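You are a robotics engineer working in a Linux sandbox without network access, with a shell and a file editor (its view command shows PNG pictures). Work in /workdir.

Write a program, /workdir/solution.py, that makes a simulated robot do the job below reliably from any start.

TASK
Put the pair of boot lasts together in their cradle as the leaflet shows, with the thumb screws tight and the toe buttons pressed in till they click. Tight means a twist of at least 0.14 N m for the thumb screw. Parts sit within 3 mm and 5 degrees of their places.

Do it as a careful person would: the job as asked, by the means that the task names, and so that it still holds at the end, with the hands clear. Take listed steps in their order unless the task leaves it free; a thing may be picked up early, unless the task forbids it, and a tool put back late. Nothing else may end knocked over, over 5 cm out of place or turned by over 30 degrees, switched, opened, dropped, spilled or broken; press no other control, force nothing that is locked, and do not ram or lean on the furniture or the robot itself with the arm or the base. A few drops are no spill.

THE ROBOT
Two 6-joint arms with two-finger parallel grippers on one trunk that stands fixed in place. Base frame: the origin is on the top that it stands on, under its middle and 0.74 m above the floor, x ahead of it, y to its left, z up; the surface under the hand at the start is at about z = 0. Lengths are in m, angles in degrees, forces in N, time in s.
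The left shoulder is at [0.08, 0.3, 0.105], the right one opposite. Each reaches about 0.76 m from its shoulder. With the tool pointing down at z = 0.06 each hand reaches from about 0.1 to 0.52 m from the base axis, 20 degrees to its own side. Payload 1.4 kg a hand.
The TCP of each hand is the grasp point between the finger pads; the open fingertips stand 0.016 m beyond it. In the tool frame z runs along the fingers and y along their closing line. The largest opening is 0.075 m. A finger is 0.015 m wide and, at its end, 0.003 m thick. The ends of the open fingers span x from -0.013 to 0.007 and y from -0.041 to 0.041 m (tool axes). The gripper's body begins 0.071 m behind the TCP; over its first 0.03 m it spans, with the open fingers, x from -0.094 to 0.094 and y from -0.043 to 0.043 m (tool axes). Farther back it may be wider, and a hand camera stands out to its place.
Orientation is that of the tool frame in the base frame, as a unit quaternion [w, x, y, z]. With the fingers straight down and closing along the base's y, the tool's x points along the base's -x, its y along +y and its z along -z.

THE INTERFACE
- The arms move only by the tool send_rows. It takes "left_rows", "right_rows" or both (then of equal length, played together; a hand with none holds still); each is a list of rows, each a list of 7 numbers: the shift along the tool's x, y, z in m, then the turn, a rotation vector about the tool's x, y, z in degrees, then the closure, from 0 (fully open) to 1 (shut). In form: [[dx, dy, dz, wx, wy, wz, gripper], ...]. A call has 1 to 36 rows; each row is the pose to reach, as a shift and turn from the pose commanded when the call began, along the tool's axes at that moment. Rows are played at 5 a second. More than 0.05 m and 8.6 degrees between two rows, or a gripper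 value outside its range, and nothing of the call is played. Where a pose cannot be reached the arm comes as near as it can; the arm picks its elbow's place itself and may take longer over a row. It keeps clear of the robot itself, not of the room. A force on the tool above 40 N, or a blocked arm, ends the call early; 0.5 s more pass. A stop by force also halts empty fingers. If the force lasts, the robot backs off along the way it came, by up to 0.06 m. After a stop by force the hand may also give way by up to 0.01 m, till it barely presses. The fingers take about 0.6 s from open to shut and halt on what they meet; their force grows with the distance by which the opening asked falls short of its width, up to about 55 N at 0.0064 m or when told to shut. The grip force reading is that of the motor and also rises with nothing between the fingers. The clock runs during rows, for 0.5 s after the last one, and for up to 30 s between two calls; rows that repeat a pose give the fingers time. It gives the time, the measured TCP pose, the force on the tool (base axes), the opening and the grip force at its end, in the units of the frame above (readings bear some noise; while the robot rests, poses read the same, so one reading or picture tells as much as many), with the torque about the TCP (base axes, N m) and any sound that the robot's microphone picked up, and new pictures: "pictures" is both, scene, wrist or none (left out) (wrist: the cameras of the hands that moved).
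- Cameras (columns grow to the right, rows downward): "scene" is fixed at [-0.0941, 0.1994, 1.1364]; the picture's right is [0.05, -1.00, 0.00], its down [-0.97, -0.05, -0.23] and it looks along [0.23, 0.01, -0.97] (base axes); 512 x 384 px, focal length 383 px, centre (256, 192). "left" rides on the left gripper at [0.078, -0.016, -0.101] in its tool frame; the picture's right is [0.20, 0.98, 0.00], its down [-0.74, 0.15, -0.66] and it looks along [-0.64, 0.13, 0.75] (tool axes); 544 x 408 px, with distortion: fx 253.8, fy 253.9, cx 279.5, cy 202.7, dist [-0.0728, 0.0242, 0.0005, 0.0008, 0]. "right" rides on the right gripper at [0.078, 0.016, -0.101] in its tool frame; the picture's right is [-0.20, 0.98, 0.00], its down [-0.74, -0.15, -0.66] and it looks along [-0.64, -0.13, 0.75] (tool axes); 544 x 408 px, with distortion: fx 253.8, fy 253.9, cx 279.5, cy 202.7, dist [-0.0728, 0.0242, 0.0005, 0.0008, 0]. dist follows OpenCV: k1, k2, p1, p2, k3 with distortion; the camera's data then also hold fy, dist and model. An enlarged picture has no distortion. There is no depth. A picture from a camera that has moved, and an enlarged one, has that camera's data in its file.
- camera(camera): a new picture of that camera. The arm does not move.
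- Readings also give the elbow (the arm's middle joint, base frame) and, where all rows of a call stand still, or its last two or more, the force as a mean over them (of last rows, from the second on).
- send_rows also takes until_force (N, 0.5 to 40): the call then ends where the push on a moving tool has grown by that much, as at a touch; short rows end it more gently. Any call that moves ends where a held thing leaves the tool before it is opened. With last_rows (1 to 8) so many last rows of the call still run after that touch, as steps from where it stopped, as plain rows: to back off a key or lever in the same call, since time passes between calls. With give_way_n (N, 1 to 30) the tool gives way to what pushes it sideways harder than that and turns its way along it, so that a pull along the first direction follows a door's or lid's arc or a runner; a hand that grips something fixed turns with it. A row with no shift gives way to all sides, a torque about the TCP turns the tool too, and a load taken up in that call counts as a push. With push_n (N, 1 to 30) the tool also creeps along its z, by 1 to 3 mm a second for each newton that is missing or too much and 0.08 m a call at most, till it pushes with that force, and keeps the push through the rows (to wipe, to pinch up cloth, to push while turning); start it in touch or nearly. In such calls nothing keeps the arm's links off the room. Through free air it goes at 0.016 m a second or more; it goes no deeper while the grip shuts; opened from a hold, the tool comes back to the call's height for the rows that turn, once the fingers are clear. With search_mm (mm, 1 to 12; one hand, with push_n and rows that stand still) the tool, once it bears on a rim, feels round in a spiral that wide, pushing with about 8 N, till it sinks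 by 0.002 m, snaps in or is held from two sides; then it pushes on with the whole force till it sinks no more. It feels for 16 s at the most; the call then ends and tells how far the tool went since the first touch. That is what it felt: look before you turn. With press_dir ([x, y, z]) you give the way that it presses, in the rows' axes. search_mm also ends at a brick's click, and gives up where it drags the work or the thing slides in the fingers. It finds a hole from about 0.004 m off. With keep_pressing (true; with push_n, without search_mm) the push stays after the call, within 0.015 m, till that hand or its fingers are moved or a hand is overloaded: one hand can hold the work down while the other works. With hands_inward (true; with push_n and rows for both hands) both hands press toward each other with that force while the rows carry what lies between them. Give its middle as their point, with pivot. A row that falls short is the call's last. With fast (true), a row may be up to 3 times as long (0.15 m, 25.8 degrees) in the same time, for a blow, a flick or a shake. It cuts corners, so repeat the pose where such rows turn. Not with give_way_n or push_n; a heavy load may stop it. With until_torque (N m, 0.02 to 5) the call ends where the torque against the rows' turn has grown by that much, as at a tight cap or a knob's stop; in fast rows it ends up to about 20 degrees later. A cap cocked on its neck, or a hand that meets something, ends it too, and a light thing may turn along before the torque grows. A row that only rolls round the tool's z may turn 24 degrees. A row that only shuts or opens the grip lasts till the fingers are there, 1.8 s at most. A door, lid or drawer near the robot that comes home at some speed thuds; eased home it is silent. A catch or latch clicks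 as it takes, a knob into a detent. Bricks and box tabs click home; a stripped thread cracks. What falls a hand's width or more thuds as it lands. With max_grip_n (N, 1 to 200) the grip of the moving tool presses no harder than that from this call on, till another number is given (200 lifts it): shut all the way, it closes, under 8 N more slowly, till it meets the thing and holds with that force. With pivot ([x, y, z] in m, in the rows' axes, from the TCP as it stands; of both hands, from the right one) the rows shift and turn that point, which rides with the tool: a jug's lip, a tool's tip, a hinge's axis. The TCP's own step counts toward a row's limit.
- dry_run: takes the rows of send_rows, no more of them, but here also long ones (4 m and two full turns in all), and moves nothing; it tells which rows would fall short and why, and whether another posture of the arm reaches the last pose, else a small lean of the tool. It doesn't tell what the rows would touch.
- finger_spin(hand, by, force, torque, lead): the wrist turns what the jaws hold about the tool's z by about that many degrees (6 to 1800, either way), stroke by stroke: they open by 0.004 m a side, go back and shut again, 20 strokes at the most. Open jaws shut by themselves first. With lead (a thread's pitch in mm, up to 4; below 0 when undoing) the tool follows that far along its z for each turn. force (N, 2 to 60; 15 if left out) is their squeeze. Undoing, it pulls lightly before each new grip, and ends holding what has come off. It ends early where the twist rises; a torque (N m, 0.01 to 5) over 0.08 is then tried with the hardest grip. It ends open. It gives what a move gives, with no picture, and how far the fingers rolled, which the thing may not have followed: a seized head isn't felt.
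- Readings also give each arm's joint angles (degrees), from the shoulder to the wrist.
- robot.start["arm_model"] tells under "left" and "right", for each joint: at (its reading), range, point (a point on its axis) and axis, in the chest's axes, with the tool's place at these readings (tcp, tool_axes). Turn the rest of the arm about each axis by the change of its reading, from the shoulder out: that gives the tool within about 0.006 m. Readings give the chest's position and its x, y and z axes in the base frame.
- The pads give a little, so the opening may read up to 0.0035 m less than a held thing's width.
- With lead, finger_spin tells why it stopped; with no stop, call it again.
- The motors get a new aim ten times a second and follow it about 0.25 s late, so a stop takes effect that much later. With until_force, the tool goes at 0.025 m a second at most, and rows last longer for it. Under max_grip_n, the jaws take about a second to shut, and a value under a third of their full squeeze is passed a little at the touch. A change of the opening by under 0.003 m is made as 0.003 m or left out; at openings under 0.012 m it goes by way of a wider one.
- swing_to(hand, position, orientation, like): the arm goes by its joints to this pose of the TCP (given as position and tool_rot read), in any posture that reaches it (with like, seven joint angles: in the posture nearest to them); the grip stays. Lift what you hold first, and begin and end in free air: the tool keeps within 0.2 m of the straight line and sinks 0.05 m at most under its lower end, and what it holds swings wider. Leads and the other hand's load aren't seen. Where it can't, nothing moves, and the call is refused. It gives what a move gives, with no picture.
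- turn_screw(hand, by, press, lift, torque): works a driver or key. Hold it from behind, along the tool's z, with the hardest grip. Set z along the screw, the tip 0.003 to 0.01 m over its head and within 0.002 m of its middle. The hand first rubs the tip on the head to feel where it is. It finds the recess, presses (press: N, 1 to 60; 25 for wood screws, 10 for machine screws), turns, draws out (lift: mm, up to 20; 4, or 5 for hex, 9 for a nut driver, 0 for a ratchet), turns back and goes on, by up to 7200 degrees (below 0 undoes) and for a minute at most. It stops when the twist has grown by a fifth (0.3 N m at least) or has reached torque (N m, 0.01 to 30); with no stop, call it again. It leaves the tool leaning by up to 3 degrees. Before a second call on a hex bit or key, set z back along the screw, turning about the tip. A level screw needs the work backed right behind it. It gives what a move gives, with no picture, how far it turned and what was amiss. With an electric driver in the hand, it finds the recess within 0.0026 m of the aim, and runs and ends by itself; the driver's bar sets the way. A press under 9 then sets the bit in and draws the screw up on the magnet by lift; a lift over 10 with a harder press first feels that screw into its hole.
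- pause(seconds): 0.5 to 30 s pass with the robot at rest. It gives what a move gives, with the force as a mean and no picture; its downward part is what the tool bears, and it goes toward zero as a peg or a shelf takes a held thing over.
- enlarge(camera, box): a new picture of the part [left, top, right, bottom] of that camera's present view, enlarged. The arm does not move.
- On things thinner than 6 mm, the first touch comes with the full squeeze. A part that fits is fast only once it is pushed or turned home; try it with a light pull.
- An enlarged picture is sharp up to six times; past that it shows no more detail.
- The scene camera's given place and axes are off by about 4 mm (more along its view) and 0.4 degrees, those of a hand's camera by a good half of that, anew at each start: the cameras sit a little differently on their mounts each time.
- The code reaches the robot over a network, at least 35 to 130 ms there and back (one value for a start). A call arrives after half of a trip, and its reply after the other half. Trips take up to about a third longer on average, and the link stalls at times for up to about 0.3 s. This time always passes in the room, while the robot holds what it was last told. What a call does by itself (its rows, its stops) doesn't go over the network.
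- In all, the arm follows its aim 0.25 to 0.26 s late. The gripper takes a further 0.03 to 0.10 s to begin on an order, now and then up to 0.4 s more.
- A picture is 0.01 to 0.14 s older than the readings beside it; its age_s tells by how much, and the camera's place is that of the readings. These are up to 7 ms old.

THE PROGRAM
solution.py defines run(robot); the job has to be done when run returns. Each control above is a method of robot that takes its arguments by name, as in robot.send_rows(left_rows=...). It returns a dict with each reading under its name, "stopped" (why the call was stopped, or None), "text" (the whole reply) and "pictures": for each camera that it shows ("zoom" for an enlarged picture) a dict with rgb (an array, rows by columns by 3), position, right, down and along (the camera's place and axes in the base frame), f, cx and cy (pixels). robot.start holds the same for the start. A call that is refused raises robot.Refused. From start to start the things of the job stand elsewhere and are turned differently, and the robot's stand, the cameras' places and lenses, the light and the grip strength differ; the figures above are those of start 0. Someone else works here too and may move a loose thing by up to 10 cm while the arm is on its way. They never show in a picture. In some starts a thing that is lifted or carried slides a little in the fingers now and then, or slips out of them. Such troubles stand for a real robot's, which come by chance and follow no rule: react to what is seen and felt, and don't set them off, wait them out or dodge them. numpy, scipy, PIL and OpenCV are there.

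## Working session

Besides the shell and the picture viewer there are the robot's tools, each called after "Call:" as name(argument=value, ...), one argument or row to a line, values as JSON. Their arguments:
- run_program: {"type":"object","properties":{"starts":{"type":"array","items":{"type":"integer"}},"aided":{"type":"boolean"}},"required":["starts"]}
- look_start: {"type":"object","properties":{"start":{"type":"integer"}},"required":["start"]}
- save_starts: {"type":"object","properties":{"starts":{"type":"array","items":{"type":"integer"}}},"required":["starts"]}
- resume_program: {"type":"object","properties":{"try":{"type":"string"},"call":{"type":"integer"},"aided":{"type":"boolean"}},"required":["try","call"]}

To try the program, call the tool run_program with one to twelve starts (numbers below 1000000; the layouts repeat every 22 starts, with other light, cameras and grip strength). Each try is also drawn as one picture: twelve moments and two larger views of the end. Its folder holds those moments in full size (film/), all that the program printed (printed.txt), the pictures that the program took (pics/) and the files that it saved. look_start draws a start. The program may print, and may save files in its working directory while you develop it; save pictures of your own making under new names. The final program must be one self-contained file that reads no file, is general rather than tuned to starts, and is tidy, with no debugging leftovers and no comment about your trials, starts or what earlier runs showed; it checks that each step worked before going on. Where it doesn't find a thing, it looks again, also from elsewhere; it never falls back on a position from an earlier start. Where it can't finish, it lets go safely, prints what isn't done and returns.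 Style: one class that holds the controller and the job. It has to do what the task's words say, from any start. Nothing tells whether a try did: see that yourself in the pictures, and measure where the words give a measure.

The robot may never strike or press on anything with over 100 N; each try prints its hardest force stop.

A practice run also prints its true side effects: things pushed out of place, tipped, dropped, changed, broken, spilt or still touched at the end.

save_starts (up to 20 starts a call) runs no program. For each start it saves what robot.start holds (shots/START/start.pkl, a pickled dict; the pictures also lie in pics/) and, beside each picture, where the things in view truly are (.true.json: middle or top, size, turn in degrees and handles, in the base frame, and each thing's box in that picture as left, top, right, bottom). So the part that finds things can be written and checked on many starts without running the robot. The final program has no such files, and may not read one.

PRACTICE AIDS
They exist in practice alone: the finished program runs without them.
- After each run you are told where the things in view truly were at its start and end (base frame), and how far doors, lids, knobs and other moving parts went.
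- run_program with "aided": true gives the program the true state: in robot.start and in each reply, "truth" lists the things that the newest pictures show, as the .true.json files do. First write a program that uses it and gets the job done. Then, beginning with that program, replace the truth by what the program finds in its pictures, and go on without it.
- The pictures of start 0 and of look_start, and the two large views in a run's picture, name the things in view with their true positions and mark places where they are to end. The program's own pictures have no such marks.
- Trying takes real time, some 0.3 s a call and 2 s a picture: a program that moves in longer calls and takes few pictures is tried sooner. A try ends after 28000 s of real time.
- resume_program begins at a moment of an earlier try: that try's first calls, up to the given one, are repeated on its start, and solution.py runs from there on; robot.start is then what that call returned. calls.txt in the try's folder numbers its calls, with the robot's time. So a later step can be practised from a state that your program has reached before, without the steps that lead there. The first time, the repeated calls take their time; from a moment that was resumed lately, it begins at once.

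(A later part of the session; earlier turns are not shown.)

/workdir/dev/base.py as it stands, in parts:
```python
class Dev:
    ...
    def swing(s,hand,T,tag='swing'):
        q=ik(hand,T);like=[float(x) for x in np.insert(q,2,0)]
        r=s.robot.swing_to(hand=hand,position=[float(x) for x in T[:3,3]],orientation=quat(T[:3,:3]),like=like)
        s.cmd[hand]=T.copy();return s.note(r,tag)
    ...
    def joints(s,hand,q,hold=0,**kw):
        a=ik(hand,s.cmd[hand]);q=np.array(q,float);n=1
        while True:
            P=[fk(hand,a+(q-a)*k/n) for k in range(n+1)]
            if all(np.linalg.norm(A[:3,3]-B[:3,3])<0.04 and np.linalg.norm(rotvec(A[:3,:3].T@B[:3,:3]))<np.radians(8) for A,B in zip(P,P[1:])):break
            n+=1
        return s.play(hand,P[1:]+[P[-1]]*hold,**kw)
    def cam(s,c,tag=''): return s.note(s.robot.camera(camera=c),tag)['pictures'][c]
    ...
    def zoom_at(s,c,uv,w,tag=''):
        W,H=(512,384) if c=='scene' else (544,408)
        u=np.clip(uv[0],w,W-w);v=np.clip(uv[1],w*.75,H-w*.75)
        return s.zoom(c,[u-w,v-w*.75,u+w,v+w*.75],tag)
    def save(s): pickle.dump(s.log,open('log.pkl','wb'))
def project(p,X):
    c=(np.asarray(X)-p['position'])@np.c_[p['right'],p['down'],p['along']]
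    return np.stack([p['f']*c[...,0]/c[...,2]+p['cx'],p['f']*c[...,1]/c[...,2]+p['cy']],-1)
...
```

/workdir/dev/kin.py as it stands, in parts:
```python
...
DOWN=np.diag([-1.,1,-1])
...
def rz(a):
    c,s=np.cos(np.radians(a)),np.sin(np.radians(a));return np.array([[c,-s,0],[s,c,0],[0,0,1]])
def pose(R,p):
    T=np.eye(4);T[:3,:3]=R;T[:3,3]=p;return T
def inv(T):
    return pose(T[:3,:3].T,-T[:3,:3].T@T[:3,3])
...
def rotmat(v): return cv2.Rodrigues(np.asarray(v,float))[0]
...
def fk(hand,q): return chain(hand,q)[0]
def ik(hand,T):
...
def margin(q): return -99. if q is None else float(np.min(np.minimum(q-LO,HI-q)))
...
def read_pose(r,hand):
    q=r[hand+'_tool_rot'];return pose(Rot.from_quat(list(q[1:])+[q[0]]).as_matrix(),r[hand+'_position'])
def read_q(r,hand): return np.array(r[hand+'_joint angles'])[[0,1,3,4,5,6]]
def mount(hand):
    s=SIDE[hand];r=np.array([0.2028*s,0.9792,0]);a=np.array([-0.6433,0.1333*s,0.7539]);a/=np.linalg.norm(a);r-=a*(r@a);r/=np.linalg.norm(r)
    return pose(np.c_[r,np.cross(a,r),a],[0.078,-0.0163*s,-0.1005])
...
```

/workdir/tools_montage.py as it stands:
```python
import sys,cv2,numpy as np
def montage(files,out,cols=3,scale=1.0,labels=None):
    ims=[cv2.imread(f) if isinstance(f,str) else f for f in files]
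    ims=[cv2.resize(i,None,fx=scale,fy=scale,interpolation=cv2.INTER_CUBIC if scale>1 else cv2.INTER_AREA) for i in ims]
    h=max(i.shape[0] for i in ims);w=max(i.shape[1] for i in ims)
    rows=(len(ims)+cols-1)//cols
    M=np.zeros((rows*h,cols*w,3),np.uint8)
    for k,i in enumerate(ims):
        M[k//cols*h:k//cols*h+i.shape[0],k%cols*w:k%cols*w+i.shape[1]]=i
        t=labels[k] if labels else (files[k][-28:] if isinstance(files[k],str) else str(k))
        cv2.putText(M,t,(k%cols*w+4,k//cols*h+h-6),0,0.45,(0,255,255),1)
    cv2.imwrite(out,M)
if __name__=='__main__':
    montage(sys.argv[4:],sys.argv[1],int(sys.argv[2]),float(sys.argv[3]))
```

Call:
run_program(
  starts=[2,5,8,13,19,11],
  aided=true,
)

```text
start 2: the program ran to its end; ended at 13 s after 25 calls; force stops 0; side effects: none; picture: runs/005_start2/film.png
truly, at the start (base frame, m): left forepart middle [0.252, -0.02, 0.031], turned -177.0 degrees; left heel part middle [0.417, -0.014, 0.049], turned -177.0 degrees; left instep block middle [0.509, -0.109, 0.024], turned 177.0 degrees; steel thimble middle [0.156, 0.065, 0.021], turned 162.0 degrees; right forepart middle [0.221, 0.396, 0.031], turned 170.0 degrees; right heel part middle [0.417, 0.374, 0.049], turned 177.0 degrees; right instep block middle [0.523, 0.487, 0.024], turned -165.0 degrees; steel thimble middle [0.292, 0.124, 0.026], turned 80.0 degrees; thumb screw middle [0.106, -0.125, 0.007], turned -179.0 degrees; red toe button middle [0.25, -0.202, 0.007], turned 97.0 degrees; thumb screw middle [0.072, 0.174, 0.008], turned 28.0 degrees; blue toe button middle [0.339, 0.538, 0.007], turned -114.0 degrees; thumb nut middle [0.468, -0.318, 0.027], turned 90.0 degrees; brass size insert middle [0.385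, -0.335, 0.008], turned -90.0 degrees; black tread block middle [0.386, -0.251, 0.01], turned -101.0 degrees; guide pin middle [0.468, -0.258, 0.027], turned 90.0 degrees
truly, at the end (base frame, m): left forepart middle [0.252, -0.02, 0.031], turned -177.0 degrees; left heel part middle [0.417, -0.014, 0.049], turned -177.0 degrees; left instep block middle [0.509, -0.109, 0.024], turned 177.0 degrees; steel thimble middle [0.156, 0.065, 0.021], turned 162.0 degrees; right forepart middle [0.221, 0.396, 0.031], turned 170.0 degrees; right heel part middle [0.417, 0.374, 0.049], turned 177.0 degrees; right instep block middle [0.523, 0.487, 0.024], turned -165.0 degrees; steel thimble middle [0.292, 0.124, 0.026], turned 80.0 degrees; thumb screw middle [0.106, -0.125, 0.007], turned -179.0 degrees; red toe button middle [0.25, -0.202, 0.007], turned 97.0 degrees; thumb screw middle [0.072, 0.174, 0.008], turned 28.0 degrees; blue toe button middle [0.339, 0.538, 0.007], turned -114.0 degrees
STOP  None ['left hand out of reach, approached as far as the arm can: row 8 (row 8: joint 4 at its end (1 is at the shoulder); short by 0.007 m and 4.0 degrees)']
STOP  None ["right hand out of reach, approached as far as the arm can: row 9 (row 9: the arm can't take that pose from this posture; short by 0.037 m and 5.0 degrees)"]
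STOP  None ['right hand out of reach, approached as far as the arm can: row 7 (row 7: joint 4 at its end (1 is at the shoulder); short by 0.006 m and 3.0 degrees)']
18.384010553359985

start 5: the program ran to its end; ended at 13 s after 14 calls; force stops 0; side effects: none; picture: runs/005_start5/film.png
truly, at the start (base frame, m): left forepart middle [0.081, 0.127, 0.031], turned -16.0 degrees; left heel part middle [0.354, 0.172, 0.049], turned -173.0 degrees; left instep block middle [0.363, -0.006, 0.024], turned -178.0 degrees; steel thimble middle [0.451, 0.024, 0.021], turned -115.0 degrees; right forepart middle [0.136, 0.527, 0.031], turned 41.0 degrees; right heel part middle [0.36, 0.506, 0.049], turned 165.0 degrees; right instep block middle [0.377, 0.649, 0.024], turned 179.0 degrees; steel thimble middle [0.249, 0.299, 0.026], turned -6.0 degrees; thumb screw middle [0.221, 0.201, 0.014], turned -52.0 degrees; red toe button middle [0.271, 0.261, 0.012], turned -97.0 degrees; thumb screw middle [0.495, 0.587, 0.008], turned -155.0 degrees; blue mould frame middle [0.368, -0.4, 0.016], turned -90.0 degrees; thumb nut middle [0.418, -0.168, 0.027], turned 90.0 degrees; brass size insert middle [0.335, -0.185, 0.008], turned -90.0 degrees; leaflet middle [0.547, -0.4, 0.133], turned -90.0 degrees; guide pin middle [0.418, -0.108, 0.027], turned 90.0 degrees
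truly, at the end (base frame, m): left forepart middle [0.081, 0.127, 0.031], turned -16.0 degrees; left instep block middle [0.363, -0.006, 0.024], turned -178.0 degrees; steel thimble middle [0.451, 0.024, 0.021], turned -115.0 degrees; right forepart middle [0.136, 0.527, 0.031], turned 41.0 degrees; right heel part middle [0.36, 0.506, 0.049], turned 165.0 degrees; right instep block middle [0.377, 0.649, 0.024], turned 179.0 degrees; thumb screw middle [0.495, 0.587, 0.008], turned -155.0 degrees; blue toe button middle [0.463, 0.645, 0.007], turned 77.0 degrees
STOP  None ['right hand out of reach, approached as far as the arm can: row 10 (row 10: joint 4 at its end (1 is at the shoulder); short by 0.005 m and 4.0 degrees)']
14.160574436187744

start 8: the program ran to its end; ended at 14 s after 25 calls; force stops 0; side effects: none; picture: runs/005_start8/film.png
truly, at the start (base frame, m): left forepart middle [0.232, 0.102, 0.031], turned 40.0 degrees; left heel part middle [0.417, 0.086, 0.049], turned -177.0 degrees; left instep block middle [0.436, -0.065, 0.024], turned 176.0 degrees; steel thimble middle [0.391, 0.15, 0.021], turned -2.0 degrees; right forepart middle [0.195, 0.475, 0.031], turned 26.0 degrees; right heel part middle [0.414, 0.467, 0.049], turned 174.0 degrees; right instep block middle [0.498, 0.579, 0.024], turned -178.0 degrees; steel thimble middle [0.139, 0.671, 0.021], turned -114.0 degrees; thumb screw middle [0.235, 0.236, 0.015], turned 174.0 degrees; red toe button middle [0.322, -0.126, 0.007], turned -113.0 degrees; blue toe button middle [0.332, 0.282, 0.019], turned 152.0 degrees; brass size insert middle [0.385, -0.235, 0.008], turned -90.0 degrees; thumb nut middle [0.468, -0.218, 0.027], turned 90.0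 degrees; black tread block middle [0.301, -0.235, 0.01], turned -97.0 degrees; guide pin middle [0.468, -0.158, 0.027], turned 90.0 degrees; blue mould frame middle [0.418, -0.45, 0.016], turned -90.0 degrees
truly, at the end (base frame, m): left forepart middle [0.232, 0.102, 0.031], turned 40.0 degrees; left heel part middle [0.417, 0.086, 0.049], turned -177.0 degrees; left instep block middle [0.436, -0.065, 0.024], turned 176.0 degrees; steel thimble middle [0.391, 0.15, 0.021], turned -2.0 degrees; right forepart middle [0.195, 0.475, 0.031], turned 26.0 degrees; right heel part middle [0.414, 0.467, 0.049], turned 174.0 degrees; right instep block middle [0.498, 0.579, 0.024], turned -178.0 degrees; steel thimble middle [0.139, 0.671, 0.021], turned -114.0 degrees; thumb screw middle [0.235, 0.236, 0.015], turned 174.0 degrees; red toe button middle [0.322, -0.126, 0.007], turned -113.0 degrees; thumb screw middle [0.238, 0.374, 0.016], turned 139.0 degrees; blue toe button middle [0.332, 0.282, 0.019], turned 152.0 degrees
STOP  None ['left hand out of reach, approached as far as the arm can: row 8 (row 8: joint 4 at its end (1 is at the shoulder); short by 0.007 m and 4.0 degrees)']
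STOP  None ['right hand out of reach, approached as far as the arm can: row 10 (row 10: joint 4 at its end (1 is at the shoulder); short by 0.006 m and 4.0 degrees)']
19.612335681915283

start 13: the program ran to its end; ended at 15 s after 24 calls; force stops 0; side effects: none; picture: runs/005_start13/film.png
truly, at the start (base frame, m): left forepart middle [0.169, 0.08, 0.031], turned 3.0 degrees; left heel part middle [0.381, 0.095, 0.049], turned -17.0 degrees; left instep block middle [0.469, -0.038, 0.024], turned 176.0 degrees; steel thimble middle [0.387, -0.093, 0.021], turned 126.0 degrees; right forepart middle [0.183, 0.5, 0.031], turned -5.0 degrees; right heel part middle [0.378, 0.464, 0.049], turned 172.0 degrees; right instep block middle [0.427, 0.564, 0.024], turned -174.0 degrees; steel thimble middle [0.573, 0.615, 0.021], turned 1.0 degrees; thumb screw middle [0.22, -0.08, 0.007], turned -151.0 degrees; red toe button middle [0.212, 0.217, 0.012], turned -150.0 degrees; thumb screw middle [0.577, 0.54, 0.007], turned -53.0 degrees; blue toe button middle [0.166, 0.261, 0.007], turned 178.0 degrees; brass size insert middle [0.385, -0.235, 0.008], turned -90.0 degrees; thumb nut middle [0.468, -0.218, 0.027], turned 90.0 degrees; black tread block middle [0.301, -0.235, 0.01], turned -97.0 degrees; guide pin middle [0.468, -0.158, 0.027], turned 90.0 degrees
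truly, at the end (base frame, m): left forepart middle [0.169, 0.08, 0.031], turned 3.0 degrees; left heel part middle [0.381, 0.095, 0.049], turned -17.0 degrees; left instep block middle [0.469, -0.038, 0.024], turned 176.0 degrees; steel thimble middle [0.387, -0.093, 0.021], turned 126.0 degrees; right forepart middle [0.183, 0.5, 0.031], turned -5.0 degrees; right heel part middle [0.378, 0.464, 0.049], turned 172.0 degrees; right instep block middle [0.427, 0.564, 0.024], turned -174.0 degrees; steel thimble middle [0.573, 0.615, 0.021], turned 1.0 degrees; thumb screw middle [0.22, -0.08, 0.007], turned -151.0 degrees; thumb screw middle [0.577, 0.54, 0.007], turned -53.0 degrees; blue toe button middle [0.166, 0.261, 0.007], turned 178.0 degrees
STOP  None ['right hand out of reach, approached as far as the arm can: row 10 (row 10: joint 4 at its end (1 is at the shoulder); short by 0.006 m and 4.0 degrees)']
18.49176859855652

start 19: the program ran to its end; ended at 14 s after 24 calls; force stops 0; side effects: none; picture: runs/005_start19/film.png
truly, at the start (base frame, m): left forepart middle [0.212, -0.135, 0.031], turned -156.0 degrees; left heel part middle [0.399, -0.103, 0.049], turned -172.0 degrees; left instep block middle [0.477, -0.212, 0.024], turned -164.0 degrees; steel thimble middle [0.372, -0.184, 0.021], turned -134.0 degrees; right forepart middle [0.213, 0.256, 0.031], turned -163.0 degrees; right heel part middle [0.417, 0.274, 0.049], turned 177.0 degrees; right instep block middle [0.443, 0.379, 0.024], turned -174.0 degrees; steel thimble middle [0.441, 0.448, 0.021], turned 62.0 degrees; thumb screw middle [0.331, 0.045, 0.016], turned 59.0 degrees; red toe button middle [0.484, -0.28, 0.007], turned 88.0 degrees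; blue toe button middle [0.246, 0.124, 0.012], turned 179.0 degrees; black tread block middle [0.386, -0.351, 0.01], turned -101.0 degrees; guide pin middle [0.468, -0.358, 0.027], turned 90.0 degrees; orange tread block middle [0.3, -0.35, 0.01], turned -43.0 degrees; thumb nut middle [0.468, -0.418, 0.027], turned 90.0 degrees; brass size insert middle [0.385, -0.435, 0.008], turned -90.0 degrees
truly, at the end (base frame, m): left forepart middle [0.212, -0.135, 0.031], turned -156.0 degrees; left heel part middle [0.399, -0.103, 0.049], turned -172.0 degrees; left instep block middle [0.477, -0.212, 0.024], turned -164.0 degrees; steel thimble middle [0.372, -0.184, 0.021], turned -134.0 degrees; right forepart middle [0.213, 0.256, 0.031], turned -163.0 degrees; right heel part middle [0.417, 0.274, 0.049], turned 177.0 degrees; right instep block middle [0.443, 0.379, 0.024], turned -174.0 degrees; steel thimble middle [0.441, 0.448, 0.021], turned 62.0 degrees; thumb screw middle [0.331, 0.045, 0.016], turned 59.0 degrees; red toe button middle [0.484, -0.28, 0.007], turned 88.0 degrees; blue toe button middle [0.246, 0.124, 0.012], turned 179.0 degrees
STOP  None ['left hand out of reach, approached as far as the arm can: row 8 (row 8: joint 4 at its end (1 is at the shoulder); short by 0.007 m and 4.0 degrees)']
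STOP  None ['right hand out of reach, approached as far as the arm can: row 10 (row 10: joint 4 at its end (1 is at the shoulder); short by 0.005 m and 3.0 degrees)']
18.961216688156128

start 11: the program ran to its end; ended at 14 s after 25 calls; force stops 0; side effects: none; picture: runs/005_start11/film.png
truly, at the start (base frame, m): left forepart middle [0.252, 0.08, 0.031], turned -177.0 degrees; left heel part middle [0.417, 0.086, 0.049], turned -177.0 degrees; left instep block middle [0.467, -0.043, 0.024], turned -173.0 degrees; steel thimble middle [0.341, 0.235, 0.026], turned -139.0 degrees; right forepart middle [0.067, 0.556, 0.031], turned -45.0 degrees; right heel part middle [0.307, 0.453, 0.049], turned -178.0 degrees; right instep block middle [0.413, 0.558, 0.024], turned -173.0 degrees; steel thimble middle [0.184, 0.479, 0.021], turned 153.0 degrees; thumb screw middle [0.074, 0.135, 0.007], turned 164.0 degrees; red toe button middle [0.374, 0.15, 0.007], turned -43.0 degrees; thumb screw middle [0.442, 0.639, 0.008], turned -19.0 degrees; blue toe button middle [0.306, 0.36, 0.012], turned 113.0 degrees; brass size insert middle [0.385, -0.235, 0.008], turned -90.0 degrees; thumb nut middle [0.468, -0.218, 0.027], turned 90.0 degrees; black tread block middle [0.301, -0.235, 0.01], turned -97.0 degrees; guide pin middle [0.468, -0.158, 0.027], turned 90.0 degrees
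truly, at the end (base frame, m): left forepart middle [0.252, 0.08, 0.031], turned -177.0 degrees; left heel part middle [0.417, 0.086, 0.049], turned -177.0 degrees; left instep block middle [0.467, -0.043, 0.024], turned -173.0 degrees; steel thimble middle [0.341, 0.235, 0.026], turned -139.0 degrees; right forepart middle [0.067, 0.556, 0.031], turned -45.0 degrees; right heel part middle [0.307, 0.453, 0.049], turned -178.0 degrees; right instep block middle [0.413, 0.558, 0.024], turned -173.0 degrees; steel thimble middle [0.184, 0.479, 0.021], turned 153.0 degrees; thumb screw middle [0.074, 0.135, 0.007], turned 164.0 degrees; red toe button middle [0.374, 0.15, 0.007], turned -43.0 degrees; thumb screw middle [0.442, 0.639, 0.008], turned -19.0 degrees; blue toe button middle [0.306, 0.36, 0.012], turned 113.0 degrees
STOP  None ["left hand out of reach, approached as far as the arm can: row 9 (row 9: the arm can't take that pose from this posture; short by 0.036 m and 5.0 degrees)"]
STOP  None ['left hand out of reach, approached as far as the arm can: row 7 (row 7: joint 4 at its end (1 is at the shoulder); short by 0.007 m and 4.0 degrees)']
STOP  None ['right hand out of reach, approached as far as the arm can: row 10 (row 10: joint 4 at its end (1 is at the shoulder); short by 0.006 m and 3.0 degrees)']
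19.946786642074585
```

```bash
cd /workdir; ls runs; cat runs/*/printed.txt | tail -6; for r in $(ls -d runs/* | tail -6); do stat -c '%y %n' $r/solution.py $r/log.pkl; done
```

```text
002_start1
003_start8
004_start8
005_start11
005_start13
005_start19
005_start2
005_start5
005_start8
18.384010553359985
STOP  None ['right hand out of reach, approached as far as the arm can: row 10 (row 10: joint 4 at its end (1 is at the shoulder); short by 0.005 m and 4.0 degrees)']
14.160574436187744
STOP  None ['left hand out of reach, approached as far as the arm can: row 8 (row 8: joint 4 at its end (1 is at the shoulder); short by 0.007 m and 4.0 degrees)']
STOP  None ['right hand out of reach, approached as far as the arm can: row 10 (row 10: joint 4 at its end (1 is at the shoulder); short by 0.006 m and 4.0 degrees)']
19.612335681915283
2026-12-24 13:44:01.891627302 +0000 runs/005_start11/solution.py
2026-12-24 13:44:22.962785614 +0000 runs/005_start11/log.pkl
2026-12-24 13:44:20.625074761 +0000 runs/005_start13/solution.py
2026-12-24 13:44:40.142786339 +0000 runs/005_start13/log.pkl
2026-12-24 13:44:02.243550064 +0000 runs/005_start19/solution.py
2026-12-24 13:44:22.262785585 +0000 runs/005_start19/log.pkl
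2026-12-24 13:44:21.366230581 +0000 runs/005_start2/solution.py
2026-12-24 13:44:40.770786365 +0000 runs/005_start2/log.pkl
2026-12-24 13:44:01.971528729 +0000 runs/005_start5/solution.py
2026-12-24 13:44:17.142785369 +0000 runs/005_start5/log.pkl
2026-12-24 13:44:01.245045219 +0000 runs/005_start8/solution.py
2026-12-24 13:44:22.123061953 +0000 runs/005_start8/log.pkl
```

```bash
cd /workdir/dev && cat > show.py <<'E'
import sys,pickle,glob,cv2
sys.path.insert(0,'/workdir')
from tools_montage import montage
def show(runs,key,cols=4,scale=1.0,out='/workdir/tmp/m.png'):
    ims=[];lab=[]
    for r in runs:
        for e in pickle.load(open(r+'/log.pkl','rb')):
            if e['pictures'] and any(k in e['tag'] for k in key.split(',')):
                for c,p in e['pictures'].items():
                    ims.append(p['rgb'][...,::-1].copy());lab.append(f"{r.split('/')[-1]} #{e['n']} {e['tag']}")
    montage(ims,out,cols,scale,lab)
if __name__=='__main__':
    show(sorted(glob.glob('/workdir/runs/'+sys.argv[1])),sys.argv[2],int(sys.argv[3]),float(sys.argv[4]))
E
python3 show.py '005*' forepart 4 1
```

```text
(no output)
```

View /workdir/tmp/m.png

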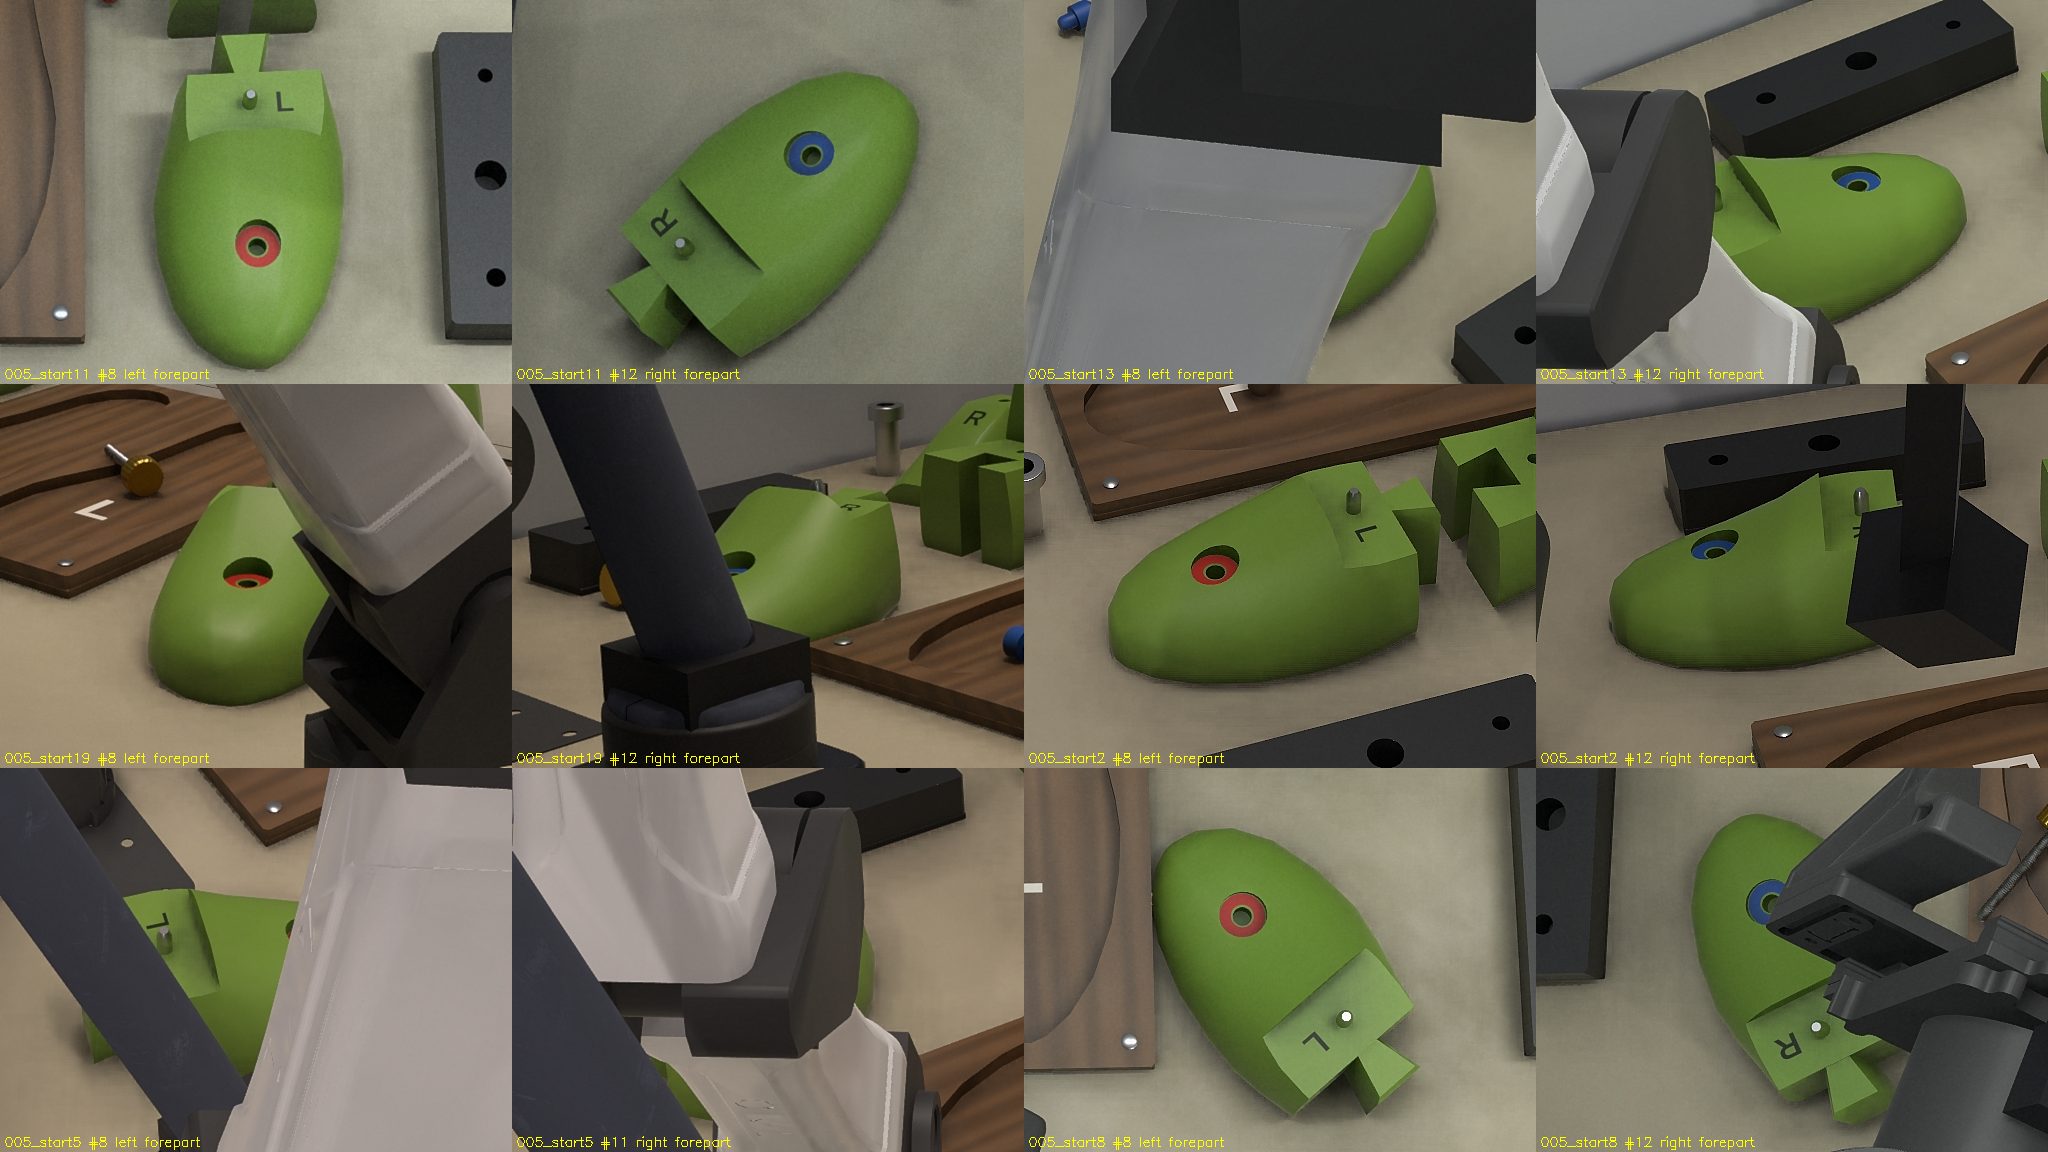

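```bash
cd /workdir && python3 - <<'E'
import json,pickle
ab={'left forepart':'LF','right forepart':'RF','left heel part':'LH','right heel part':'RH','left instep block':'LI','right instep block':'RI','steel thimble':'T','thumb screw':'S','red toe button':'Br','blue toe button':'Bb','leaflet':'lf','guide pin':'gp'}
for s in range(20):
    seen={}
    for c in ['scene','left','right']:
        for t in json.load(open(f'/workdir/shots/{s}/pics/000_{c}.true.json'))['things']:
            if t['name'] in ab: seen[(ab[t['name']],tuple(t['centre']))]=t
    o=[]
    for (n,c),t in sorted(seen.items(),key=lambda k:list(ab.values()).index(k[0][0])):
        if n=='lf' and c[1]<-0.2: continue
        e=f"{n}{int(c[0]*1000)},{int(c[1]*1000)}"
        if n in('T','S','Br','Bb'): e+=f",{int(c[2]*1000)}t{t['tilt']}"
        if n not in('T','lf','gp'): e+=f"@{int(t['yaw'])}"
        if n[0] in 'LR' and t['tilt']: e+=f"TILT{t['tilt']}"
        o.append(e)
    print(s,' '.join(o))
E
```

```text
0 LF74,127@-10 RF93,451@162 LH362,82@-168 RH398,465@-177 LI532,-30@-150 RI470,619@145 T120,-83,21t0 T295,252,26t0 S417,200,16t89@-149 S240,660,8t81@4 gp468,-158
1 LF196,188@-10 RF243,569@167 LH372,179@175 RH417,574@177 LI487,79@-166 RI426,694@-167 T141,93,21t0 T113,422,21t0 S264,58,36t8@55 S123,695,7t81@117 Bb113,598,7t90@23 lf600,382
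2 LF252,-20@-177 RF221,396@170 LH417,-14@-177 RH417,374@177 LI509,-109@177 RI523,487@-165 T156,65,21t0 T292,124,26t0 S106,-125,7t81@-179 S72,174,8t81@28 Br250,-202,7t90@97 Bb339,538,7t90@-114 gp468,-258
3 LF202,30@-177 RF54,485@-157 LH367,36@-177 RH302,415@-179 LI392,-60@-174 RI349,571@-157 T124,187,21t0 T128,257,21t0 S54,96,7t81@145 S450,508,8t81@106 Br290,-130,7t90@-118 lf547,230 gp418,-208
4 LF188,103@-37 RF114,487@59 LH417,86@-177 RH376,471@-160 LI456,-57@-178 RI455,619@176 T316,70,21t0 T129,611,21t0 S405,159,15t97@-61 S305,559,7t81@57 Br217,-110,7t90@79 Bb307,416,10t180@-147 gp468,-158
5 LF81,127@-16 RF136,527@41 LH354,172@-173 RH360,506@165 LI363,-6@-178 RI377,649@179 T451,24,21t0 T249,299,26t0 S221,201,14t95@-52 S495,587,8t81@-155 Br271,261,12t90@-97 gp418,-108
6 LF213,202@168 RF206,569@-28 LH417,186@-177 RH406,566@-176 LI474,83@-170 RI467,672@150 T372,9,21t0 T422,752,21t0 S63,102,8t81@-160 S330,751,7t81@67 lf597,380
7 LF202,-70@-177 RF211,329@-79 LH367,-64@-177 RH367,324@177 LI398,-198@-154 RI440,447@165 T98,74,21t0 T-15,308,21t0 S52,-103,7t81@173 S157,210,15t89@141 Br222,65,12t90@26 gp418,-308
8 LF232,102@40 RF195,475@26 LH417,86@-177 RH414,467@174 LI436,-65@176 RI498,579@-178 T391,150,21t0 T139,671,21t0 S235,236,15t87@174 Br322,-126,7t90@-113 Bb332,282,19t90@152 gp468,-158
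9 LF229,-182@128 RF254,265@-1 LH403,-149@-178 RH417,224@177 LI519,-285@152 RI487,340@-179 T368,73,26t0 T115,92,21t0 S101,-36,7t81@-151 S198,170,8t81@-142 Br450,-25,12t90@147 Bb139,187,7t90@-92 gp468,-408
10 LF246,98@45 RF174,487@165 LH417,86@-177 RH417,474@177 LI457,-54@159 RI471,595@-159 T111,105,21t0 T390,646,21t0 S389,209,16t89@-74 S205,657,8t81@127 Br421,146,7t90@106 Bb142,616,7t90@-179 gp468,-158
11 LF252,80@-177 RF67,556@-45 LH417,86@-177 RH307,453@-178 LI467,-43@-173 RI413,558@-173 T341,235,26t0 T184,479,21t0 S74,135,7t81@164 S442,639,8t81@-19 Br374,150,7t90@-43 Bb306,360,12t90@113 gp468,-158
12 LF125,116@176 RF123,505@-146 LH391,79@12 RH341,450@9 LI401,-71@169 RI498,610@-156 T157,-29,21t0 T178,319,21t0 S251,212,14t85@-140 S381,335,16t89@-102 Br511,-23,7t90@-166 Bb229,340,12t90@91 gp468,-158
13 LF169,80@3 RF183,500@-5 LH381,95@-17 RH378,464@172 LI469,-38@176 RI427,564@-174 T387,-93,21t0 T573,615,21t0 S220,-80,7t81@-151 S577,540,7t81@-53 Br212,217,12t90@-150 Bb166,261,7t90@178 gp468,-158
14 LF202,-7@-41 RF208,391@153 LH387,-1@175 RH417,374@177 LI400,-105@-177 RI496,500@-175 T288,222,26t0 S262,575,7t81@-99 Br217,170,19t90@-38 Bb227,223,12t90@-97 gp468,-258
15 LF112,165@176 RF40,477@72 LH367,136@-177 RH335,516@-23 LI388,8@-163 T57,76,21t0 T-19,636,21t0 S268,-41,8t81@-34 S345,372,16t89@-137 Br174,-21,7t90@-132 lf547,330 gp418,-108
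16 LF210,197@26 RF74,455@145 LH395,172@-171 RH392,544@163 LI422,64@174 T341,10,21t0 T300,769,21t0 S409,339,13t81@-4 Bb525,621,7t90@85 lf588,373
17 LF184,-116@71 RF244,296@172 LH411,-105@-179 RH417,274@177 LI427,-194@-176 RI531,380@-173 T92,77,21t0 T143,188,21t0 S68,-102,7t81@100 S230,470,8t81@41 Br521,-241,7t90@137 Bb122,145,7t90@46 gp468,-358
18 LF213,212@177 RF99,524@60 LH417,186@-177 RH381,583@-174 LI407,60@-179 T237,94,21t0 S597,112,8t81@-142 S105,723,8t81@44 Br513,104,7t90@123 lf587,473 gp468,-58
19 LF212,-135@-156 RF213,256@-163 LH399,-103@-172 RH417,274@177 LI477,-212@-164 RI443,379@-174 T372,-184,21t0 T441,448,21t0 S331,45,16t89@59 Br484,-280,7t90@88 Bb246,124,12t90@179 gp468,-358
```

```bash
cd /workdir/dev && cat > t.py <<'E'
from kin import *
exec(open('base.py').read())
import sys
sys.path.insert(0,'/workdir')
from tools_montage import montage
def rect(p,x0,x1,y0,y1,z,res):
    xs=np.arange(x1,x0,-res);ys=np.arange(y1,y0,-res)
    G=np.stack(np.broadcast_arrays(xs[:,None],ys[None,:],z),-1)
    uv=project(p,G).astype(np.float32)-0.5
    return cv2.remap(p['rgb'][...,::-1].copy(),uv[...,0],uv[...,1],cv2.INTER_CUBIC)
L=pickle.load(open('/workdir/runs/005_start8/log.pkl','rb'))
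ims=[rect(e['pictures']['zoom'],0.17,0.51,0.14,0.42,0.012,0.00025) for e in L if e['tag']=='cradle part']
A=np.array(ims).astype(float);w=(A.sum(-1,keepdims=True)>0)
M=(A.sum(0)/np.maximum(1,w.sum(0))).astype(np.uint8)
cv2.imwrite('/workdir/tmp/m.png',M)
E
python3 t.py
```

```text
(no output)
```

View /workdir/tmp/m.png

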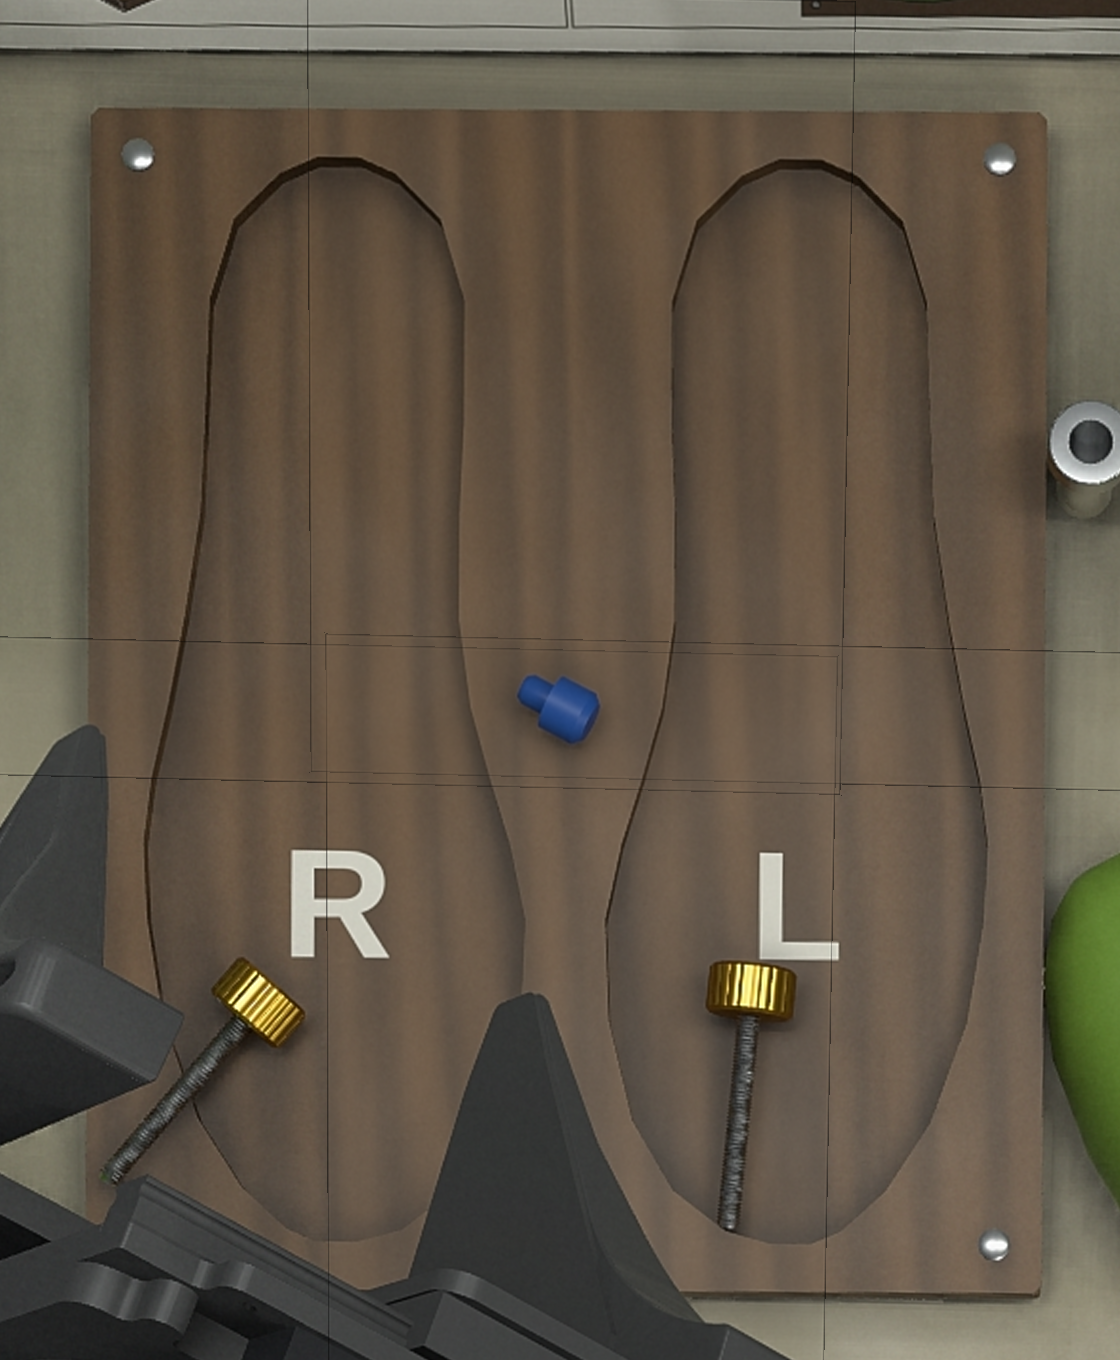

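```bash
cd /workdir/dev && cat > e3.py <<'E'
def run(robot):
    d=Dev(robot);t=time.time()
    q=read_q(robot.start,'left');d.swing('left',fk('left',[q[0],0,60,60,90,0]))
    sc=robot.start['pictures']['scene']
    rng=np.random.default_rng(int(sc['f']))
    heels=[th['centre'] for th in robot.start['truth'] if 'heel part' in th['name']]
    C=np.array([0.335,0.28,0.01])
    if sc['position'][2]>1.1 and sc['position'][0]>0:
        for j6,g in[(0,0),(90,0),(90,1),(-90,0),(0,1)]:
            d.joints('left',[30,-15,110,-5,90,j6],grip=g,hold=4);T=read_pose(d.r,'left')
            X=T[:3,3]-0.06*T[:3,2];d.zoom_at('scene',project(sc,X),80,'grip');d.cam('left','gripview')
        d.joints('left',[0,0,60,60,90,0],grip=0)
    hand=np.array([[x,y,z,1] for x in(-0.1,0.1) for y in(-0.05,0.05) for z in(-0.07,-0.15)]+[[0,0.04,0.02,1],[0,-0.04,0.02,1]])
    def ok(q):
        P=(fk('left',q)@hand.T).T
        over=(abs(P[:,1]-0.28)<0.13)&(P[:,0]>0.15)
        return np.all(P[:,2]>np.where(over,0.045,0.125)) and np.all(P[:,0]<0.47+0.6*P[:,2]) and np.all(np.hypot(P[:,0]-0.06,P[:,1]-0.3)>0.12)
    n=0;q0=ik('left',d.cmd['left'])
    while n<45:
        R=rz(rng.uniform(-110,110))
        v=rng.normal(size=3)*[25,25,0]+[0,-15,0];R=rotmat(np.radians(v))@R@DOWN
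        T=pose(R,[rng.uniform(0.15,0.5),rng.uniform(0.05,0.5),rng.uniform(0.06,0.25)]);q=ik('left',T)
        if margin(q)<3: continue
        K=inv(T@mount('left'));c=K[:3,:3]@C+K[:3,3]
        if c[2]<0.1 or abs(c[0]/c[2])>0.4 or not -0.6<c[1]/c[2]<-0.1: continue
        if not all(ok(q0+(q-q0)*k/20) for k in range(21)): continue
        d.joints('left',q,hold=1,tag='cal',pictures='wrist');q0=q;n+=1
    print(time.time()-t)
    d.save()
E
cat kin.py base.py e3.py > ../solution.py
```

```text
(no output)
```

Call:
run_program(
  starts=[8,11,10],
  aided=true,
)

```text
start 8: the program ran to its end; ended at 135 s after 62 calls; force stops 0; side effects: none; picture: runs/006_start8/film.png
truly, at the start (base frame, m): left forepart middle [0.232, 0.102, 0.031], turned 40.0 degrees; left heel part middle [0.417, 0.086, 0.049], turned -177.0 degrees; left instep block middle [0.436, -0.065, 0.024], turned 176.0 degrees; steel thimble middle [0.391, 0.15, 0.021], turned -2.0 degrees; right forepart middle [0.195, 0.475, 0.031], turned 26.0 degrees; right heel part middle [0.414, 0.467, 0.049], turned 174.0 degrees; right instep block middle [0.498, 0.579, 0.024], turned -178.0 degrees; steel thimble middle [0.139, 0.671, 0.021], turned -114.0 degrees; thumb screw middle [0.235, 0.236, 0.015], turned 174.0 degrees; red toe button middle [0.322, -0.126, 0.007], turned -113.0 degrees; blue toe button middle [0.332, 0.282, 0.019], turned 152.0 degrees; brass size insert middle [0.385, -0.235, 0.008], turned -90.0 degrees; thumb nut middle [0.468, -0.218, 0.027], turned 90.0 degrees; black tread block middle [0.301, -0.235, 0.01], turned -97.0 degrees; guide pin middle [0.468, -0.158, 0.027], turned 90.0 degrees; blue mould frame middle [0.418, -0.45,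 0.016], turned -90.0 degrees
truly, at the end (base frame, m): left forepart middle [0.232, 0.102, 0.031], turned 40.0 degrees; left heel part middle [0.417, 0.086, 0.049], turned -177.0 degrees; left instep block middle [0.436, -0.065, 0.024], turned 176.0 degrees; steel thimble middle [0.391, 0.15, 0.021], turned -2.0 degrees; right forepart middle [0.195, 0.475, 0.031], turned 26.0 degrees; right heel part middle [0.414, 0.467, 0.049], turned 174.0 degrees; right instep block middle [0.498, 0.579, 0.024], turned -178.0 degrees; steel thimble middle [0.139, 0.671, 0.021], turned -114.0 degrees; thumb screw middle [0.235, 0.236, 0.015], turned 174.0 degrees; red toe button middle [0.322, -0.126, 0.007], turned -113.0 degrees; thumb screw middle [0.238, 0.374, 0.016], turned 139.0 degrees; blue toe button middle [0.332, 0.282, 0.019], turned 152.0 degrees; brass size insert middle [0.385, -0.235, 0.008], turned -90.0 degrees; thumb nut middle [0.468, -0.218, 0.027], turned 90.0 degrees; black tread block middle [0.301, -0.235, 0.01], turned -97.0 degrees; guide pin middle [0.468, -0.158, 0.027], turned 90.0 degrees
158.80969858169556

start 11: the program ran to its end; ended at 119 s after 46 calls; force stops 0; side effects: none; picture: runs/006_start11/film.png
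truly, at the start (base frame, m): left forepart middle [0.252, 0.08, 0.031], turned -177.0 degrees; left heel part middle [0.417, 0.086, 0.049], turned -177.0 degrees; left instep block middle [0.467, -0.043, 0.024], turned -173.0 degrees; steel thimble middle [0.341, 0.235, 0.026], turned -139.0 degrees; right forepart middle [0.067, 0.556, 0.031], turned -45.0 degrees; right heel part middle [0.307, 0.453, 0.049], turned -178.0 degrees; right instep block middle [0.413, 0.558, 0.024], turned -173.0 degrees; steel thimble middle [0.184, 0.479, 0.021], turned 153.0 degrees; thumb screw middle [0.074, 0.135, 0.007], turned 164.0 degrees; red toe button middle [0.374, 0.15, 0.007], turned -43.0 degrees; thumb screw middle [0.442, 0.639, 0.008], turned -19.0 degrees; blue toe button middle [0.306, 0.36, 0.012], turned 113.0 degrees; brass size insert middle [0.385, -0.235, 0.008], turned -90.0 degrees; thumb nut middle [0.468, -0.218, 0.027], turned 90.0 degrees; black tread block middle [0.301, -0.235, 0.01], turned -97.0 degrees; guide pin middle [0.468, -0.158, 0.027], turned 90.0 degrees
truly, at the end (base frame, m): left forepart middle [0.252, 0.08, 0.031], turned -177.0 degrees; left heel part middle [0.417, 0.086, 0.049], turned -177.0 degrees; left instep block middle [0.467, -0.043, 0.024], turned -173.0 degrees; steel thimble middle [0.341, 0.235, 0.026], turned -139.0 degrees; right forepart middle [0.067, 0.556, 0.031], turned -45.0 degrees; right heel part middle [0.307, 0.453, 0.049], turned -178.0 degrees; right instep block middle [0.413, 0.558, 0.024], turned -173.0 degrees; steel thimble middle [0.184, 0.479, 0.021], turned 153.0 degrees; thumb screw middle [0.074, 0.135, 0.007], turned 164.0 degrees; red toe button middle [0.374, 0.15, 0.007], turned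 -43.0 degrees; thumb screw middle [0.442, 0.639, 0.008], turned -19.0 degrees; blue toe button middle [0.306, 0.36, 0.012], turned 113.0 degrees; brass size insert middle [0.385, -0.235, 0.008], turned -90.0 degrees; thumb nut middle [0.468, -0.218, 0.027], turned 90.0 degrees; black tread block middle [0.301, -0.235, 0.01], turned -97.0 degrees; guide pin middle [0.468, -0.158, 0.027], turned 90.0 degrees
134.70815896987915

start 10: the program ran to its end; ended at 119 s after 46 calls; force stops 0; side effects: none; picture: runs/006_start10/film.png
truly, at the start (base frame, m): left forepart middle [0.246, 0.098, 0.031], turned 45.0 degrees; left heel part middle [0.417, 0.086, 0.049], turned -177.0 degrees; left instep block middle [0.457, -0.054, 0.024], turned 159.0 degrees; steel thimble middle [0.111, 0.105, 0.021], turned 77.0 degrees; right forepart middle [0.174, 0.487, 0.031], turned 165.0 degrees; right heel part middle [0.417, 0.474, 0.049], turned 177.0 degrees; right instep block middle [0.471, 0.595, 0.024], turned -159.0 degrees; steel thimble middle [0.39, 0.646, 0.021], turned 116.0 degrees; thumb screw middle [0.389, 0.209, 0.016], turned -74.0 degrees; red toe button middle [0.421, 0.146, 0.007], turned 106.0 degrees; thumb screw middle [0.205, 0.657, 0.008], turned 127.0 degrees; blue toe button middle [0.142, 0.616, 0.007], turned -179.0 degrees; brass size insert middle [0.385, -0.235, 0.008], turned -90.0 degrees; thumb nut middle [0.468, -0.218, 0.027], turned 90.0 degrees; black tread block middle [0.301, -0.235, 0.01], turned -97.0 degrees; guide pin middle [0.468, -0.158, 0.027], turned 90.0 degrees
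truly, at the end (base frame, m): left forepart middle [0.246, 0.098, 0.031], turned 45.0 degrees; left heel part middle [0.417, 0.086, 0.049], turned -177.0 degrees; left instep block middle [0.457, -0.054, 0.024], turned 159.0 degrees; steel thimble middle [0.111, 0.105, 0.021], turned 77.0 degrees; right forepart middle [0.174, 0.487, 0.031], turned 165.0 degrees; right heel part middle [0.417, 0.474, 0.049], turned 177.0 degrees; right instep block middle [0.471, 0.595, 0.024], turned -159.0 degrees; steel thimble middle [0.39, 0.646, 0.021], turned 116.0 degrees; thumb screw middle [0.389, 0.209, 0.016], turned -74.0 degrees; red toe button middle [0.421, 0.146, 0.007], turned 106.0 degrees; thumb screw middle [0.205, 0.657, 0.008], turned 127.0 degrees; blue toe button middle [0.142, 0.616, 0.007], turned -179.0 degrees; brass size insert middle [0.385, -0.235, 0.008], turned -90.0 degrees; thumb nut middle [0.468, -0.218, 0.027], turned 90.0 degrees; black tread block middle [0.301, -0.235, 0.01], turned -97.0 degrees; guide pin middle [0.468, -0.158, 0.027], turned 90.0 degrees
137.25742316246033
```

```bash
cd /workdir/dev; python3 show.py '006*8' grip 4 1
```

```text
(no output)
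```

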